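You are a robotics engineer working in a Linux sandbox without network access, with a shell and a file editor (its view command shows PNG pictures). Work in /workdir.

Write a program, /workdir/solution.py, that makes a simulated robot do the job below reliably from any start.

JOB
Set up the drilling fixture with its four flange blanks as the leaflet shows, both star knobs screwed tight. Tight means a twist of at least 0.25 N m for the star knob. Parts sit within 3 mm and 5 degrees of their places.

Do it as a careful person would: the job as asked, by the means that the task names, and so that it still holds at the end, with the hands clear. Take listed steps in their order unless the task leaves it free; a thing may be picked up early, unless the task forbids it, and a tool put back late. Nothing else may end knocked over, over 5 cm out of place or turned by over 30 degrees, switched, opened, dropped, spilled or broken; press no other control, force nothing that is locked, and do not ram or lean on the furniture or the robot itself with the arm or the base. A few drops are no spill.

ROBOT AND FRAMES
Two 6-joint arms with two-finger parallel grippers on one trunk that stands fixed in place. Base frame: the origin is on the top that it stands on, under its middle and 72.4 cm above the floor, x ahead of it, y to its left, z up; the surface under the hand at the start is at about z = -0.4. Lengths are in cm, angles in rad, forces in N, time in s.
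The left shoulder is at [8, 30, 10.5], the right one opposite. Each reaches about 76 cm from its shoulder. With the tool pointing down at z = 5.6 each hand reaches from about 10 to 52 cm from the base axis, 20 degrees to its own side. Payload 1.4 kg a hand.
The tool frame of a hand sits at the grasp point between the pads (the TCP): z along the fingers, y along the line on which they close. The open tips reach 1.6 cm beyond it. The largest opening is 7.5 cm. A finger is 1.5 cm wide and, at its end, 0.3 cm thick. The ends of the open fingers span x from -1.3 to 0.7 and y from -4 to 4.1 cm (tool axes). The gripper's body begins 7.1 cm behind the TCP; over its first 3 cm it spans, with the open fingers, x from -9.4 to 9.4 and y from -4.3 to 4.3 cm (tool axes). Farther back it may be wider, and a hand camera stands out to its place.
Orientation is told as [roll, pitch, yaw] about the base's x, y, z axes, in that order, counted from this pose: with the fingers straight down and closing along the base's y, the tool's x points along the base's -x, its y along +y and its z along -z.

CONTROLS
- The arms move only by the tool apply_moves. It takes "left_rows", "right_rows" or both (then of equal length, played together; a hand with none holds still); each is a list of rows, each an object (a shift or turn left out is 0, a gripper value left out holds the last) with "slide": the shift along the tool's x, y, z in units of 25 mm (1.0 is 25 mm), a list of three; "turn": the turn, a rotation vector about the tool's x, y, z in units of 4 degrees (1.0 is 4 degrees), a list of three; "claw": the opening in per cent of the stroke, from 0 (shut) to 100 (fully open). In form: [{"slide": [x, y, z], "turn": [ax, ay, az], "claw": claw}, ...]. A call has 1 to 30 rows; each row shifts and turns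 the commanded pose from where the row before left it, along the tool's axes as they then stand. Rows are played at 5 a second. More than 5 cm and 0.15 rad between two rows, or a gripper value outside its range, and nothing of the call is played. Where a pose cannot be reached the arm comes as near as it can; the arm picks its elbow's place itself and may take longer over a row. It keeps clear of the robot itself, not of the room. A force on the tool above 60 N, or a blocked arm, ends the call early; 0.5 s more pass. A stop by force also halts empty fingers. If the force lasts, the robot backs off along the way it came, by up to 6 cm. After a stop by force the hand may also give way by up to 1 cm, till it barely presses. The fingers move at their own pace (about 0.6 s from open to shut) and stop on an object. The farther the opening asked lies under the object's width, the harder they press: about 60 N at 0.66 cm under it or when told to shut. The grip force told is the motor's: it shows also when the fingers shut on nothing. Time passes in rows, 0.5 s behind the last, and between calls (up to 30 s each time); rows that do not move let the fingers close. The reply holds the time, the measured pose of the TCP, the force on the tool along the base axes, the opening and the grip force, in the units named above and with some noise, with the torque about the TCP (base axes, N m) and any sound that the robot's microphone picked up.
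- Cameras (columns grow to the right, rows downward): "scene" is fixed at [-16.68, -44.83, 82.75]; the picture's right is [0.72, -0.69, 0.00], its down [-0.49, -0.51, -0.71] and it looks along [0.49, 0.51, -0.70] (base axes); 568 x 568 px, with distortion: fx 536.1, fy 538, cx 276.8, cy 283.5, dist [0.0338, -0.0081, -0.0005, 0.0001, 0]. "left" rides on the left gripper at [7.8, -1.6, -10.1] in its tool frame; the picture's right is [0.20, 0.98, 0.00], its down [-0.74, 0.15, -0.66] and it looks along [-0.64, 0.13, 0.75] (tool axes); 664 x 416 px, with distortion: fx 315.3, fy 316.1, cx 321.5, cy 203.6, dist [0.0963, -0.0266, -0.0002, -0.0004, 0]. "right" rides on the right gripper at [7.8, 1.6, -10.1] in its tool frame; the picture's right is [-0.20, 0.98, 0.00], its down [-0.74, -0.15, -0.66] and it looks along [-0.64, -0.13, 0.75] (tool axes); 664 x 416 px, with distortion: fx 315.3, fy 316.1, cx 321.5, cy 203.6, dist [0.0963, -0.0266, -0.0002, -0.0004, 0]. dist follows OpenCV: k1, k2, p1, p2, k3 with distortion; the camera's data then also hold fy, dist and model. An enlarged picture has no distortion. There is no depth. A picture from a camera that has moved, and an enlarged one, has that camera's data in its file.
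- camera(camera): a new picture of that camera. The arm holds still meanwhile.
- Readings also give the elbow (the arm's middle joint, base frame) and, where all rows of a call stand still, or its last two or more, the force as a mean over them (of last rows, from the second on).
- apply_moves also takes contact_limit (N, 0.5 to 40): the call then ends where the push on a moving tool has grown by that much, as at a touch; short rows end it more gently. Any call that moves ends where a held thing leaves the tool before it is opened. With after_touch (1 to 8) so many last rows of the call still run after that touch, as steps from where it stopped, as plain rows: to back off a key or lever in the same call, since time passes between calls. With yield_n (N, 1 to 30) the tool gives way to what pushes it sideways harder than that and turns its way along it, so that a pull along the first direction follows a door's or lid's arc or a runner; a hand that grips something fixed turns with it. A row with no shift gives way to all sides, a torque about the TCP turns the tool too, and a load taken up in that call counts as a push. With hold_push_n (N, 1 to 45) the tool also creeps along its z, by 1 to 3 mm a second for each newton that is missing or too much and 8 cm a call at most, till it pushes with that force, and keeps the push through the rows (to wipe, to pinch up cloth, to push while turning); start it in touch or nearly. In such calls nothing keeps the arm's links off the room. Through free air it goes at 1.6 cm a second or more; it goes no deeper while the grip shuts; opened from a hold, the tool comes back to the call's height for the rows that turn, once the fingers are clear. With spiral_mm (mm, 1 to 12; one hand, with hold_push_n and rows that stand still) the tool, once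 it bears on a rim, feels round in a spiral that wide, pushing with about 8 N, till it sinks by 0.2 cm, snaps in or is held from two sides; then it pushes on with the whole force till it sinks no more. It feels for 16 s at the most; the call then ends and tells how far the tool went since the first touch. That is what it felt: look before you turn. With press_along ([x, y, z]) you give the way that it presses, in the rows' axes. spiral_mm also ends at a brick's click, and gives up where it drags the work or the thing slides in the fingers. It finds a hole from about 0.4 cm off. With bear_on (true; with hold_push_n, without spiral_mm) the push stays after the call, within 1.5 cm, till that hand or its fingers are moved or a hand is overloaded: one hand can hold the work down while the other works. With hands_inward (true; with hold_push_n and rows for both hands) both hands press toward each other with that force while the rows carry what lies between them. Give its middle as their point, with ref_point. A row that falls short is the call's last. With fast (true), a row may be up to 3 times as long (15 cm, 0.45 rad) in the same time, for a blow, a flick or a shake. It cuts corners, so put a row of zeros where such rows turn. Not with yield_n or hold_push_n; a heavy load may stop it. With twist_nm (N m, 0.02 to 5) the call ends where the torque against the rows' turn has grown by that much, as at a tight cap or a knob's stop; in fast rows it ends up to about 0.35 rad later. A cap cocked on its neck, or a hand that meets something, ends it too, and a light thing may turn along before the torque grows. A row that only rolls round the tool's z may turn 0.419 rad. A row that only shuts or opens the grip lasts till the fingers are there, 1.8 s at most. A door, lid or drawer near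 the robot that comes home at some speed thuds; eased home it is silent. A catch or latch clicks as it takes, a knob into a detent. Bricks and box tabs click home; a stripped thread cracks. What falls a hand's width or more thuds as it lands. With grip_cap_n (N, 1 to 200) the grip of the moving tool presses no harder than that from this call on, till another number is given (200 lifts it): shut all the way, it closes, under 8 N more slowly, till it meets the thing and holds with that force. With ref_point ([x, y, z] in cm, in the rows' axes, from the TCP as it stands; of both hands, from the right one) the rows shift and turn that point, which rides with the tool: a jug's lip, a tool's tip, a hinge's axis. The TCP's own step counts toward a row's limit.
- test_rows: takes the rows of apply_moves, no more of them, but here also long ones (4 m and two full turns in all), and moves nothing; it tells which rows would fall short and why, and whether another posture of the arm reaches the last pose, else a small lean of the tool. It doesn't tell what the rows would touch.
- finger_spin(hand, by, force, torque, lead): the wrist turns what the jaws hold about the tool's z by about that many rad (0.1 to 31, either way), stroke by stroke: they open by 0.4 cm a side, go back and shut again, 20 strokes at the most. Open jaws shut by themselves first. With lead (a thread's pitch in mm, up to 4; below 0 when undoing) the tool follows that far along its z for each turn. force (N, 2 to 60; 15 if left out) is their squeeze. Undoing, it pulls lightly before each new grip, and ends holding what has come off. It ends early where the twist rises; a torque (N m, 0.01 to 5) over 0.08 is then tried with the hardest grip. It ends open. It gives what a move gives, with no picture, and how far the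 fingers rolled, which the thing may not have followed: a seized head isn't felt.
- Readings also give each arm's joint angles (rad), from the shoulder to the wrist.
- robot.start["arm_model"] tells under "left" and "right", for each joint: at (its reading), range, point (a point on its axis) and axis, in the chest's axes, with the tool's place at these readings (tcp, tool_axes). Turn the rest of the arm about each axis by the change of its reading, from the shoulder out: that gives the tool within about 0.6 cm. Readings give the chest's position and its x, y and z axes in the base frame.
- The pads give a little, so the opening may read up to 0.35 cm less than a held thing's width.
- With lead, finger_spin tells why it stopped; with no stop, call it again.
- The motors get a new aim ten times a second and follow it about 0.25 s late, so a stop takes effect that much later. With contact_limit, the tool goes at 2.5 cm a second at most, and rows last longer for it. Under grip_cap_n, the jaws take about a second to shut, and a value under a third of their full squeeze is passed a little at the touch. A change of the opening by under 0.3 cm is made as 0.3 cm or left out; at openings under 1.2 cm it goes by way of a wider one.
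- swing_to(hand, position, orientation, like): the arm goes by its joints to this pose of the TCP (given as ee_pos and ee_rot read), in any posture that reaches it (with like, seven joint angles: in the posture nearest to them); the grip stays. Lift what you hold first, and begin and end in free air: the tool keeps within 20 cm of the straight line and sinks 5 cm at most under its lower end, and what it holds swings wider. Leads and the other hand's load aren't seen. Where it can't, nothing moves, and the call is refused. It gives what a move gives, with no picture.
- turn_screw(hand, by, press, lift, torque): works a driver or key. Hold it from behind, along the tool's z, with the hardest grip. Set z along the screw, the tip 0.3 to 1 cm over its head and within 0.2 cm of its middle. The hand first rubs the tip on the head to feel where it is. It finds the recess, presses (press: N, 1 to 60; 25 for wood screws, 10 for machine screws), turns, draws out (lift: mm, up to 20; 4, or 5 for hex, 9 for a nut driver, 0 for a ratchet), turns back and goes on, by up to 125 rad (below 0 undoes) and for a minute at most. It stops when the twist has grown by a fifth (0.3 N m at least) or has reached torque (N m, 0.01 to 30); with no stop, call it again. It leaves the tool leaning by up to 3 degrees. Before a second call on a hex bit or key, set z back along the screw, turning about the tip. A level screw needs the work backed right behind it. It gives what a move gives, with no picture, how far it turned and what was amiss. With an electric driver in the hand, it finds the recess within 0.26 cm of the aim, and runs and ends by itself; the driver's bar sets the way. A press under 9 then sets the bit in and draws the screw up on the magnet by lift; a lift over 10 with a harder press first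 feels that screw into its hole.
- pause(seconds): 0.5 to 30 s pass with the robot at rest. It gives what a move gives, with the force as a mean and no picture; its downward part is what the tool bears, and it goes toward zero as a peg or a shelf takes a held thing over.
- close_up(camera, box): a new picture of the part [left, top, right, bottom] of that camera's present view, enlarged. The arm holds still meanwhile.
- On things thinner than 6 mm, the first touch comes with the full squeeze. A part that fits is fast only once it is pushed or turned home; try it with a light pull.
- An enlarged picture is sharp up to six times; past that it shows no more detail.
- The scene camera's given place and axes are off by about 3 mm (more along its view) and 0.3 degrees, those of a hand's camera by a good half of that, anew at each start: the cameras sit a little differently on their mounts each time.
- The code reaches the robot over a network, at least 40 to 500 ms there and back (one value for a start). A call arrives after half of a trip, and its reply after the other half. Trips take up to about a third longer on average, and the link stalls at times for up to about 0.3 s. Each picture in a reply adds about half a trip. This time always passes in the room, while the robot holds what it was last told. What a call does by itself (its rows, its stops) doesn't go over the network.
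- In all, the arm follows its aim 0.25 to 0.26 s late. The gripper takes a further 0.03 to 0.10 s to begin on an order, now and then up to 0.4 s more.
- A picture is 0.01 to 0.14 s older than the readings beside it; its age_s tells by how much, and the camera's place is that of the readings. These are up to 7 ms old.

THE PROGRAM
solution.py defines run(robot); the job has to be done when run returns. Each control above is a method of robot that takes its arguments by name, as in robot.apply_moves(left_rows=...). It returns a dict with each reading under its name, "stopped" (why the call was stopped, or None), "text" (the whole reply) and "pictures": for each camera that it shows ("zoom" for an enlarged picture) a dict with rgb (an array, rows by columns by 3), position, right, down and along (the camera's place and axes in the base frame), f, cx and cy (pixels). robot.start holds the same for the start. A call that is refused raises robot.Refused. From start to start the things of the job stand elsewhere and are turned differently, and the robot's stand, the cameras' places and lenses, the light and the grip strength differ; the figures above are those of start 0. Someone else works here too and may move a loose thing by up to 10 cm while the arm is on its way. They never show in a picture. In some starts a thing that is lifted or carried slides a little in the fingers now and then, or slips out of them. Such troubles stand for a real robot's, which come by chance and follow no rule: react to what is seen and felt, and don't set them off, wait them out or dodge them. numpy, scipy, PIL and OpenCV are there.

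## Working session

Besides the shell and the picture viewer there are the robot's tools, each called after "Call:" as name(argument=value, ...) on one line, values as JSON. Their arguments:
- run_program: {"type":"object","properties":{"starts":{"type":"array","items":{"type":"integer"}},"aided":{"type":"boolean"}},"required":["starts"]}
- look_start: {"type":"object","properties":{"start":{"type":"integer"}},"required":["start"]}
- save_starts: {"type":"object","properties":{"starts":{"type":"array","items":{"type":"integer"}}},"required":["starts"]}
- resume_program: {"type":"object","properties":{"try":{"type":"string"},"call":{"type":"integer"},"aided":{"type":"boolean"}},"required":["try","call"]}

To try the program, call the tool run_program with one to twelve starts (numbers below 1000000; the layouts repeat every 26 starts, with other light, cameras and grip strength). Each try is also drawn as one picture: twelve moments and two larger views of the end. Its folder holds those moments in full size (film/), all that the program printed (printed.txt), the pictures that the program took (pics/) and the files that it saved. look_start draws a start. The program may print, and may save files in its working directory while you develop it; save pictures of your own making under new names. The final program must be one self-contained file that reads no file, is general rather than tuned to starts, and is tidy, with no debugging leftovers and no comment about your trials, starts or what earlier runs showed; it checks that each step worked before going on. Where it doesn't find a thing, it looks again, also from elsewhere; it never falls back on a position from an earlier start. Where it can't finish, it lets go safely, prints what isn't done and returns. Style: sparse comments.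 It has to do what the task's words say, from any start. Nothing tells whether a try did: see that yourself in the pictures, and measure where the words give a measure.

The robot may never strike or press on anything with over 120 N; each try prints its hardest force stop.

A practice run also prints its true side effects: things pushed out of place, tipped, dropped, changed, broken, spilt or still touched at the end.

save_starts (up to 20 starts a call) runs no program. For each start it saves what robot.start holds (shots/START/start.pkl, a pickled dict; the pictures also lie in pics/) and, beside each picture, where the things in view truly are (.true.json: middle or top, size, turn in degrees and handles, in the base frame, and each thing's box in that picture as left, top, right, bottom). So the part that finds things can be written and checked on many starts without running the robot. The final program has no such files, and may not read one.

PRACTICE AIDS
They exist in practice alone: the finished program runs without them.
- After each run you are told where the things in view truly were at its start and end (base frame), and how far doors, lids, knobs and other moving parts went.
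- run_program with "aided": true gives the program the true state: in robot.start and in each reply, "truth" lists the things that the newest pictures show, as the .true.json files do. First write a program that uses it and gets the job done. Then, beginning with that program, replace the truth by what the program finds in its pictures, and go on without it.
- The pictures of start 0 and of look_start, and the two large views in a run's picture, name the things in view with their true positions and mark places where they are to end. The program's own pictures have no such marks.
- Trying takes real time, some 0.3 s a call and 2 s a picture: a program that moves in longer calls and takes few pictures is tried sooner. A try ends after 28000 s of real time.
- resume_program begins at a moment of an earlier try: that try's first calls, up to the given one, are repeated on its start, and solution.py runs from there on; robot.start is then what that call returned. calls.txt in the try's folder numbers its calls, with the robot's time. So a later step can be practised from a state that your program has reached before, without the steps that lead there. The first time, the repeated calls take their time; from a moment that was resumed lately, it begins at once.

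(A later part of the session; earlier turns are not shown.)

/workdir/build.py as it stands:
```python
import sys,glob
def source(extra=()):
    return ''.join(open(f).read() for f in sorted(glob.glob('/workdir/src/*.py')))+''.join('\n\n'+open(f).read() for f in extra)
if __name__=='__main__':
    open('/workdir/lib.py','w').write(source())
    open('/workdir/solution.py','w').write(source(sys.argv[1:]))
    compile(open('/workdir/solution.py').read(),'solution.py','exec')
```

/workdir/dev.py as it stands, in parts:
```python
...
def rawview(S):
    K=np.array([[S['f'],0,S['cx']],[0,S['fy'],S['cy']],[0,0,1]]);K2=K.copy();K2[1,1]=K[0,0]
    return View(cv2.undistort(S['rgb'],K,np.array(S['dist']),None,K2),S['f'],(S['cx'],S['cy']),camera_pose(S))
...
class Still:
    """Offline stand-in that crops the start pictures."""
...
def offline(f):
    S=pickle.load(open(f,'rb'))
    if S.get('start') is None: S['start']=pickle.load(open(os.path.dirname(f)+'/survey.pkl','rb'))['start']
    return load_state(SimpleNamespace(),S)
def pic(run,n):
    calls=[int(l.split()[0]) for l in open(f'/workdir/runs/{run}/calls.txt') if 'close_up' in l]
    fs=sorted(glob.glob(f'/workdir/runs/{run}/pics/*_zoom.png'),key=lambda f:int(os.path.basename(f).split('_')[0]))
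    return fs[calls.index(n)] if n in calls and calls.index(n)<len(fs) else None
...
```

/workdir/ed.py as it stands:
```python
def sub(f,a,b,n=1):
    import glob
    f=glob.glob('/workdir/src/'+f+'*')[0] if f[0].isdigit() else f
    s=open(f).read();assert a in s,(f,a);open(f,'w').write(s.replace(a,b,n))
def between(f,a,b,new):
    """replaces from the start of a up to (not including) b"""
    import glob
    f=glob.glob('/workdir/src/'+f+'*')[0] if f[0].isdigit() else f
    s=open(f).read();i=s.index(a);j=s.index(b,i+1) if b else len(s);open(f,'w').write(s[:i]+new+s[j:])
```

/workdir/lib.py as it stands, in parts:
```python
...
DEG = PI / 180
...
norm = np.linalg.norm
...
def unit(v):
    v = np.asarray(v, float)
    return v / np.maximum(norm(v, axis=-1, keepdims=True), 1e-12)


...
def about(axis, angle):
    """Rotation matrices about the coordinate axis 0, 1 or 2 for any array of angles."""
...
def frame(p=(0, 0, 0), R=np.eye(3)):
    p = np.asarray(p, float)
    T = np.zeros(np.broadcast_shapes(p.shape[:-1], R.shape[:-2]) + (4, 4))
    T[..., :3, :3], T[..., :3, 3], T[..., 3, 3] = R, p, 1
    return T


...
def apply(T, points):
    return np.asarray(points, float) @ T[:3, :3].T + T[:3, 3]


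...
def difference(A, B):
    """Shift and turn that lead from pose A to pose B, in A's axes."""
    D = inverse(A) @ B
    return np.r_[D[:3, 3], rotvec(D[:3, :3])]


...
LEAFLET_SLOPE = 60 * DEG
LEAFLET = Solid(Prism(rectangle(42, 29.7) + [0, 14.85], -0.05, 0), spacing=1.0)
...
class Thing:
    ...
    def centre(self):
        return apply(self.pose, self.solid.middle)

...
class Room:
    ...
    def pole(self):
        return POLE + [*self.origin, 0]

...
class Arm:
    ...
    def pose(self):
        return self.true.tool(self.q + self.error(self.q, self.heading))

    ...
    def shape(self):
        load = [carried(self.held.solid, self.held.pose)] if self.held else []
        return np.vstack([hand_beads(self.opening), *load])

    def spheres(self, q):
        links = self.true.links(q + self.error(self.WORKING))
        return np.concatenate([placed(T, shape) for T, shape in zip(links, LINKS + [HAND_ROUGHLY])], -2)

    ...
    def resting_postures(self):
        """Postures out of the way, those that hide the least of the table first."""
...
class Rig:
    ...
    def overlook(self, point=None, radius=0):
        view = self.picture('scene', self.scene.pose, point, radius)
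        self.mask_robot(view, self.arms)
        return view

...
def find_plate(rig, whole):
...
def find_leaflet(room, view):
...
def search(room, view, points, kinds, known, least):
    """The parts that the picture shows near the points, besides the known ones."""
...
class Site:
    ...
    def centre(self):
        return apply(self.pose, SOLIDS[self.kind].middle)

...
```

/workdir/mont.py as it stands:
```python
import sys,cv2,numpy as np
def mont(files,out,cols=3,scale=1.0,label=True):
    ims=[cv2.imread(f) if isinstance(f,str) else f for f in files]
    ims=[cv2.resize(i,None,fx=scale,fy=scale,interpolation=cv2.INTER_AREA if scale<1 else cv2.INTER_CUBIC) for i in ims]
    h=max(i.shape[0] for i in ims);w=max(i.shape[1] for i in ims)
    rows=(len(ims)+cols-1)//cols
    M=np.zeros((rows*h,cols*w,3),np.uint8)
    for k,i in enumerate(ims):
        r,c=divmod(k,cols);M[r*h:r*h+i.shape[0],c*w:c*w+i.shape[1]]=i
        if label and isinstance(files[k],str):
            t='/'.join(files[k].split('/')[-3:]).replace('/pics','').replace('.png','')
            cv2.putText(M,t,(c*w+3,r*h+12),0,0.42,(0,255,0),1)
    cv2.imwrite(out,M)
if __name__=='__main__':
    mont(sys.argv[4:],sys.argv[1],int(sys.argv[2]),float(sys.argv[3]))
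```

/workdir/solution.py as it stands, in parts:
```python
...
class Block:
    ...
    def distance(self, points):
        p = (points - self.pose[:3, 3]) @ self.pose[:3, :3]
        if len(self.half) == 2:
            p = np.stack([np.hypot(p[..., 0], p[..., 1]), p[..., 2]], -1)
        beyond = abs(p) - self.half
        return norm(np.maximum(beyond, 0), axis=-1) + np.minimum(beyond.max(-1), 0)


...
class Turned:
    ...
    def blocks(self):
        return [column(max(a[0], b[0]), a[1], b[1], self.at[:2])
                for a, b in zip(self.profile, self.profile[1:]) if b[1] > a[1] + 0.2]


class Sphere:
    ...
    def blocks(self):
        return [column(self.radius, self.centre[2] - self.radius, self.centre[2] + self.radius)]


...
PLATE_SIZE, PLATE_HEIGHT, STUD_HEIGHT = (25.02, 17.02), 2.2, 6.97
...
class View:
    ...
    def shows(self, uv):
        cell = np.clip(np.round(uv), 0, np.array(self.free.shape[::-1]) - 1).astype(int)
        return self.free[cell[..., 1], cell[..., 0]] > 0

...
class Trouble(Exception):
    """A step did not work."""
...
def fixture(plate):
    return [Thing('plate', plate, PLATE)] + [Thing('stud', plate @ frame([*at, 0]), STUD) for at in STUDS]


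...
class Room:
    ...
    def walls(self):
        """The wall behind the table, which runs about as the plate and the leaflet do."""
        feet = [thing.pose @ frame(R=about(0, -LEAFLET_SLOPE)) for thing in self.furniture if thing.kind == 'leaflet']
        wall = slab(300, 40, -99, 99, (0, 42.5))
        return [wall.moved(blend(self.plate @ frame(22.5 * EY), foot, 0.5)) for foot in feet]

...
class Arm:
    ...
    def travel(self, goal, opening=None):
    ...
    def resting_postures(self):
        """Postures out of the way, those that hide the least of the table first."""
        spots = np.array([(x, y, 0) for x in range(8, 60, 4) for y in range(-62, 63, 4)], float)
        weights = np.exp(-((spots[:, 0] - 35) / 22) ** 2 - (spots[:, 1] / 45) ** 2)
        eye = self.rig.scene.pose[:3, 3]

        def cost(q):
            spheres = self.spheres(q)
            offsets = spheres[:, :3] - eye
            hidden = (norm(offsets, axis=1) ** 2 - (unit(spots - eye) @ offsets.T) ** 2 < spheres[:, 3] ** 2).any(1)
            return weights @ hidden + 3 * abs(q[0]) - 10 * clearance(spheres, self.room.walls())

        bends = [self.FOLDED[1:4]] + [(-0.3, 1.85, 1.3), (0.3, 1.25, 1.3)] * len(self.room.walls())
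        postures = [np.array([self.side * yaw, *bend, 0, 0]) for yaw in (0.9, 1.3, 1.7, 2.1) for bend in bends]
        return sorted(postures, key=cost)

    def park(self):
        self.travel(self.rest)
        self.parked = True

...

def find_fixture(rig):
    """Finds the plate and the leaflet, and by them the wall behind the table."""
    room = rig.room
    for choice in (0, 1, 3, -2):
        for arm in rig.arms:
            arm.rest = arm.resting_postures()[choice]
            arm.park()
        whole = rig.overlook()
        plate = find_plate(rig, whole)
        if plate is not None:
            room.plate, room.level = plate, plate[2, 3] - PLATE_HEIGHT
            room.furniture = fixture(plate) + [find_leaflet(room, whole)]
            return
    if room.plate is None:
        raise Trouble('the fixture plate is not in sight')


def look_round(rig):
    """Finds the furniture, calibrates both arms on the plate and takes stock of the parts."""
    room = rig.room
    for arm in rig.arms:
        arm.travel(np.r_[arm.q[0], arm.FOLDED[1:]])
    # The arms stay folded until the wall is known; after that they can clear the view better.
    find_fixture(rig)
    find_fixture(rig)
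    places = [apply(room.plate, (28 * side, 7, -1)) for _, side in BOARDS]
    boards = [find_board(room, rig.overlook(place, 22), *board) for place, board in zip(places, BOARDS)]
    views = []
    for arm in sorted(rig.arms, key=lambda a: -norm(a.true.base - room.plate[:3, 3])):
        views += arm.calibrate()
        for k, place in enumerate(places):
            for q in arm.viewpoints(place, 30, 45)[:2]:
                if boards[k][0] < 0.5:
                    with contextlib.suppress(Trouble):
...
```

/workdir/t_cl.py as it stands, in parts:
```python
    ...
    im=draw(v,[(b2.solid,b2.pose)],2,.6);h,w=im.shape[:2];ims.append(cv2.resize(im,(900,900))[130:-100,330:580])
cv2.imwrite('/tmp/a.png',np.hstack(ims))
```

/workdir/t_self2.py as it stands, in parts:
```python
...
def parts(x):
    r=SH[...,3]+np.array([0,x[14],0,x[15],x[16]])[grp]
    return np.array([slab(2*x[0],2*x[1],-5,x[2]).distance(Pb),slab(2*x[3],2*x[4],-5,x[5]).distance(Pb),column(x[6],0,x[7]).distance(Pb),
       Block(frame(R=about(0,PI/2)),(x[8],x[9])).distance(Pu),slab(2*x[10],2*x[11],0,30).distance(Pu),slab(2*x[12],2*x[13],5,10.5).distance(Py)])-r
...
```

```bash
cd /workdir && cat > t_vis.py <<'EOF'
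from dev import *
import re
PL={};LF={};CAM={}
for f in sorted(glob.glob('runs/0[23]*/state.pkl')):
    n=int(re.search(r'start(\d+)',f).group(1))
    if int(f[5:8])<29: continue
    try: rig,s=offline(f)
    except Exception as e: continue
    PL[n%26]=rig.room.plate;LF[n%26]=[t for t in rig.room.furniture if t.kind=='leaflet'][0].pose
print(sorted(PL))
for f in glob.glob('runs/*/pics/000_scene.json')+glob.glob('shots/*/pics/*scene.json'):
    n=int(re.search(r'(?:start|shots/)(\d+)',f).group(1))
    if f.startswith('runs'):
        c=os.path.dirname(f)+'/../calls.txt'
        if n in CAM or not os.path.exists(c): continue
    CAM[n]=f
pickle.dump((PL,LF,CAM),open('/tmp/vis.pkl','wb'))
base=pickle.load(open('shots/0/start.pkl','rb'))
def mkrig(n):
    S=dict(base);S['pictures']=dict(base['pictures']);p=json.load(open(CAM[n]));p['rgb']=cv2.imread(CAM[n][:-4]+'png')[...,::-1].copy();S['pictures']['scene']=p
    r=Still(0);r.start=S;return Rig(r)
G=np.array([(x,y,0) for x in np.linspace(-12.5,12.5,9) for y in np.linspace(-8.5,8.5,7)])
def vis(rig,qs,P):
    sp=np.vstack([rig.room.pole()]+[a.spheres(q) for a,q in zip(rig.arms,qs)]);eye=rig.scene.pose[:3,3];o=sp[:,:3]-eye
    return 1-(norm(o,axis=1)**2-(unit(apply(P,G)-eye)@o.T)**2<(sp[:,3]+.7)**2).any(1).mean()
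if __name__=='__main__':
  for n in sorted(CAM):
    if n%26 not in PL: continue
    rig=mkrig(n);P=PL[n%26]
    v0=vis(rig,[a.q for a in rig.arms],P)
    R=[a.resting_postures() for a in rig.arms];v1=[vis(rig,[r[c] for r in R],P) for c in (0,1,3,-2)]
    rig.room.plate=P;rig.room.furniture=[Thing('leaflet',LF[n%26],LEAFLET)]
    R=[a.resting_postures() for a in rig.arms];v2=[vis(rig,[r[c] for r in R],P) for c in (0,1,3,-2)]
    if min(v1[0],v2[0])<.75: print(n,rig.scene.pose[:3,3].round(),'start %.2f'%v0,np.round(v1,2),np.round(v2,2),R[0][0][:2],R[1][0][:2])
EOF
python t_vis.py
```

```text
[0, 1, 2, 3, 4, 5, 6, 7, 8, 9, 10, 11, 12, 13, 14, 15, 16, 17, 18, 19, 20, 21, 22, 23, 24, 25]
0 [-17. -45.  83.] start 1.00 [0.63 0.65 0.78 0.94] [1.   1.   1.   0.94] [ 0.9 -0.3] [-2.1  0.3]
3 [-45.  72.  95.] start 1.00 [0.65 0.3  0.24 0.37] [1.   1.   1.   0.37] [0.9 0.3] [-0.9 -0.3]
9 [-12. -48.  88.] start 1.00 [0.63 0.78 1.   0.95] [1. 1. 1. 1.] [ 0.9 -0.3] [-2.1  0.3]
15 [-30. -87.  39.] start 0.90 [0.41 0.21 0.32 0.71] [0.84 0.89 0.33 0.52] [ 0.9 -0.5] [-0.9  0.3]
18 [-19.  47.  68.] start 1.00 [0.62 0.38 0.21 0.33] [1.   1.   1.   0.33] [0.9 0.3] [-0.9 -0.3]
37 [ -68. -118.  130.] start 0.73 [0.83 0.3  0.08 0.1 ] [0.75 0.56 0.83 0.1 ] [ 0.9 -0.3] [-2.1  0.3]
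47 [-18. -50.  88.] start 0.98 [0.54 0.65 0.95 0.84] [1.   1.   1.   0.84] [ 0.9 -0.3] [-2.1  0.3]
59 [-17.  50.  87.] start 1.00 [0.62 0.7  0.86 0.97] [1.   1.   1.   0.86] [2.1 0.3] [-0.9 -0.3]
74 [-46. 102. 123.] start 0.97 [0.6  0.59 0.79 0.7 ] [1.   1.   0.6  0.75] [2.1 0.3] [-0.9 -0.3]
133 [-25.  55.  76.] start 1.00 [0.56 0.17 0.11 0.21] [1.   1.   1.   0.21] [0.9 0.3] [-0.9 -0.3]
134 [ -9. -54.  76.] start 0.83 [0.22 0.46 0.6  0.6 ] [1.  1.  1.  0.6] [ 0.9 -0.3] [-2.1  0.3]
135 [-37. -64. 122.] start 0.46 [0.37 0.4  0.24 0.27] [0.94 0.87 0.68 0.21] [0.9 0.3] [-2.1  0.3]
144 [-12.  60.  75.] start 1.00 [0.57 0.3  0.65 0.4 ] [1.   1.   1.   0.65] [2.1 0.3] [-0.9 -0.5]
156 [-15. -48.  81.] start 1.00 [0.49 0.49 0.89 0.7 ] [1.   1.   1.   0.78] [ 0.9 -0.3] [-2.1  0.3]
160 [-19. -50.  74.] start 0.98 [0.16 0.1  0.   0.02] [1.   1.   1.   0.02] [ 0.9 -0.3] [-2.1  0.3]
163 [-26.  55.  77.] start 1.00 [0.3  0.1  0.02 0.08] [1.   1.   1.   0.08] [0.9 0.3] [-0.9 -0.3]
165 [-12. -52.  85.] start 0.94 [0.48 0.68 0.95 0.89] [1.   1.   1.   0.83] [ 0.9 -0.3] [-2.1  0.3]
173 [-59.  89. 122.] start 0.98 [0.49 0.35 0.46 0.56] [1.   1.   1.   0.56] [2.1 0.3] [-0.9  0.3]
```

```bash
cd /workdir && cat > t_z.py <<'EOF'
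from dev import *
import re
from multiprocessing import Pool
def one(f):
    cv2.setNumThreads(1)
    try: rig0,s=offline(f)
    except Exception as e: return None
    S=rig0.robot.start;d=os.path.dirname(f)
    S=dict(S);S['pictures']=dict(S['pictures']);p=json.load(open(d+'/pics/000_scene.json'));p['rgb']=cv2.imread(d+'/pics/000_scene.png')[...,::-1].copy();S['pictures']['scene']=p
    r=Still(0);r.start=S
    def close_up(camera,box):
        v=rawview(S['pictures'][camera]);l,t,rr,b=map(int,box);k=v.rgb.shape[1]/(rr-l)
        return {'pictures':{'zoom':dict(rgb=cv2.resize(v.rgb[t:b,l:rr],None,fx=k,fy=k,interpolation=cv2.INTER_CUBIC),f=v.f*k,cx=(v.centre[0]-l+.5)*k-.5,cy=(v.centre[1]-t+.5)*k-.5)}}
    r.close_up=close_up
    rig=Rig(r);whole=rig.overlook();P=find_plate(rig,whole)
    if P is None: return d[5:],None
    rig.room.plate=P;rig.room.furniture=[find_leaflet(rig.room,whole)]
    L0=[t for t in rig0.room.furniture if t.kind=='leaflet'][0].pose
    F=frame(R=about(0,-LEAFLET_SLOPE))
    a=difference(rig0.room.plate,P);b=difference(L0@F,rig.room.furniture[0].pose@F)
    return d[5:],np.r_[a[:3],a[5]/DEG,b[:2],b[5]/DEG].round(1)
fs=[f for f in sorted(glob.glob('runs/0[23]*/state.pkl')) if int(f[5:8])>=29 and int(f[5:8])!=33]
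with Pool(4) as p: R=[r for r in p.map(one,fs) if r]
print(len(R))
for d,e in R:
    if e is None or abs(e).max()>1.5: print(d,e)
EOF
time python t_z.py
```

```text
58
030_start45 None
030_start50 None
031_start76 None
032_start33 [-0.   0.1  0.   0.  -1.7 -1.6 -1. ]
034_start123 None
034_start125 [-0.  -0.1  0.1  0.  -1.7  1.6 -0.8]
035_start133 [-0.1  0.1  0.1  0.1  1.9  1.5  0.7]
035_start134 [-0.  -0.1  0.1  0.  -1.7  1.3 -0.9]
035_start150 None
real	1m14.091s
user	2m22.243s
sys	0m0.984s
```

```bash
cd /workdir && python - <<'EOF'
from ed import *
between('75','def find_fixture(rig):','    places = [apply(room.plate, (28 * side',
'''def find_fixture(rig):
    """Looks for the plate and the leaflet, which also tell where the wall behind the table is."""
    room, whole = rig.room, rig.overlook()
    plate = find_plate(rig, whole)
    if plate is not None:
        room.plate, room.level = plate, plate[2, 3] - PLATE_HEIGHT
        room.furniture = fixture(plate) + [find_leaflet(room, whole)]
    return plate is not None


def clear_view(rig):
    """Turns the folded arms aside to one resting posture after another, until the fixture shows."""
    for choice in (0, 1, 2, 3, -2):
        for arm in rig.arms:
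            arm.rest = arm.resting_postures()[choice]
            if abs(arm.rest[0] - arm.q[0]) > 0.2:
                for yaw in (arm.q[0], arm.rest[0]):
                    arm.travel(np.r_[yaw, arm.FOLDED[1:]])
            arm.park()
        if find_fixture(rig):
            return
    if rig.room.plate is None:
        raise Trouble('the fixture plate is not in sight')


def look_round(rig):
    """Finds the furniture, calibrates both arms on the plate and takes stock of the parts."""
    room = rig.room
    if not find_fixture(rig):
        clear_view(rig)
    # With the wall known, the arms have more postures to choose from.
    clear_view(rig)
''')
sub('60','''        bends = [self.FOLDED[1:4]] + [(-0.3, 1.85, 1.3), (0.3, 1.25, 1.3)] * len(self.room.walls())
        postures = [np.array([self.side * yaw, *bend, 0, 0]) for yaw in (0.9, 1.3, 1.7, 2.1) for bend in bends]
''','''        bends = [self.FOLDED[1:4], (-0.3, 1.85, 1.3), (0.3, 1.25, 1.3)]
        postures = [np.array([self.side * yaw, *bend, 0, 0]) for yaw in (0.9, 1.3, 1.7, 2.1)
                    for bend in (bends if self.room.walls() or yaw > 2 else bends[:1])]
''')
sub('60','''"""Postures out of the way, those that hide the least of the table first."""''','''"""Postures out of the way and clear of the wall, those that hide the least of the table first."""''')
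EOF
python build.py && python lint.py; grep -n "def find_fixture" -A45 solution.py; cat > t_z.py <<'EOF'
from t_vis import *
worst=[]
for n in sorted(CAM):
    rig=mkrig(n);P=PL[n%26]
    v0=vis(rig,[a.q for a in rig.arms],P)
    R=[a.resting_postures() for a in rig.arms];v1=[vis(rig,[r[c] for r in R],P) for c in (0,1,2,3,-2)]
    if v1[0]<.8: print(n,'start %.2f'%v0,np.round(v1,2))
for l in range(26):
    rig=mkrig(l);R=[a.resting_postures() for a in rig.arms];rig.room.plate=PL[l];rig.room.furniture=[Thing('leaflet',LF[l],LEAFLET)]
    worst.append(min(min(float((b.distance(a.spheres(q)[:,:3])-a.spheres(q)[:,3]).min()) for b in rig.room.walls()+rig.room.furniture[0].blocks()) for a,r in zip(rig.arms,R) for q in r if q[1]>-.4))
print(np.round(worst))
EOF
python t_z.py
```

```text
once ['run']
attr never read set()
edges unused {'eye'}
1730:def find_fixture(rig):
1731-    """Looks for the plate and the leaflet, which also tell where the wall behind the table is."""
1732-    room, whole = rig.room, rig.overlook()
1733-    plate = find_plate(rig, whole)
1734-    if plate is not None:
1735-        room.plate, room.level = plate, plate[2, 3] - PLATE_HEIGHT
1736-        room.furniture = fixture(plate) + [find_leaflet(room, whole)]
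1737-    return plate is not None
1738-
1739-
1740-def clear_view(rig):
1741-    """Turns the folded arms aside to one resting posture after another, until the fixture shows."""
1742-    for choice in (0, 1, 2, 3, -2):
1743-        for arm in rig.arms:
1744-            arm.rest = arm.resting_postures()[choice]
1745-            if abs(arm.rest[0] - arm.q[0]) > 0.2:
1746-                for yaw in (arm.q[0], arm.rest[0]):
1747-                    arm.travel(np.r_[yaw, arm.FOLDED[1:]])
1748-            arm.park()
1749-        if find_fixture(rig):
1750-            return
1751-    if rig.room.plate is None:
1752-        raise Trouble('the fixture plate is not in sight')
1753-
1754-
1755-def look_round(rig):
1756-    """Finds the furniture, calibrates both arms on the plate and takes stock of the parts."""
1757-    room = rig.room
1758-    if not find_fixture(rig):
1759-        clear_view(rig)
1760-    # With the wall known, the arms have more postures to choose from.
1761-    clear_view(rig)
1762-    places = [apply(room.plate, (28 * side, 7, -1)) for _, side in BOARDS]
1763-    boards = [find_board(room, rig.overlook(place, 22), *board) for place, board in zip(places, BOARDS)]
1764-    views = []
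1765-    for arm in sorted(rig.arms, key=lambda a: -norm(a.true.base - room.plate[:3, 3])):
1766-        views += arm.calibrate()
1767-        for k, place in enumerate(places):
1768-            for q in arm.viewpoints(place, 30, 45)[:2]:
1769-                if boards[k][0] < 0.5:
1770-                    with contextlib.suppress(Trouble):
1771-                        arm.travel(q)
1772-                        boards[k] = max(boards[k], find_board(room, arm.look(), *BOARDS[k]), key=lambda pair: pair[0])
1773-        arm.park()
1774-    room.origin = np.mean([arm.true.base - arm.nominal.base for arm in rig.arms], axis=0)
1775-    room.furniture += [board for score, board in boards if score > 0.25]
[0, 1, 2, 3, 4, 5, 6, 7, 8, 9, 10, 11, 12, 13, 14, 15, 16, 17, 18, 19, 20, 21, 22, 23, 24, 25]
15 start 0.90 [0.41 0.21 0.71 0.32 0.52]
37 start 0.73 [0.75 0.78 0.83 0.3  0.1 ]
65 start 0.78 [0.78 0.78 0.78 0.78 0.78]
[48. 49. 51. 49. 49. 43. 50. 54. 48. 49. 43. 47. 49. 24. 42. 51. 51. 52. 56. 29. 51. 49. 48. 49.  8. 51.]
```

```bash
cd /workdir; cat > t_end.py <<'EOF'
from dev import *
ims=[]
for d in sorted(glob.glob('runs/%s_*'%sys.argv[1])):
    fs=sorted(glob.glob(d+'/pics/*_zoom.png'),key=lambda f:int(os.path.basename(f).split('_')[0]))
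    if len(fs)<100: continue
    im=cv2.imread(fs[-2]);im=(255*(im/255.)**.75).astype(np.uint8);im=cv2.resize(im,(498,312),interpolation=cv2.INTER_AREA)
    cv2.putText(im,d[5:],(4,14),0,.5,(0,255,0),1);ims.append(im)
while len(ims)%3: ims.append(0*ims[0])
cv2.imwrite('/tmp/a.png',np.vstack([np.hstack(ims[i:i+3]) for i in range(0,len(ims),3)]))
EOF
python t_end.py 036
```

```text
(no output)
```

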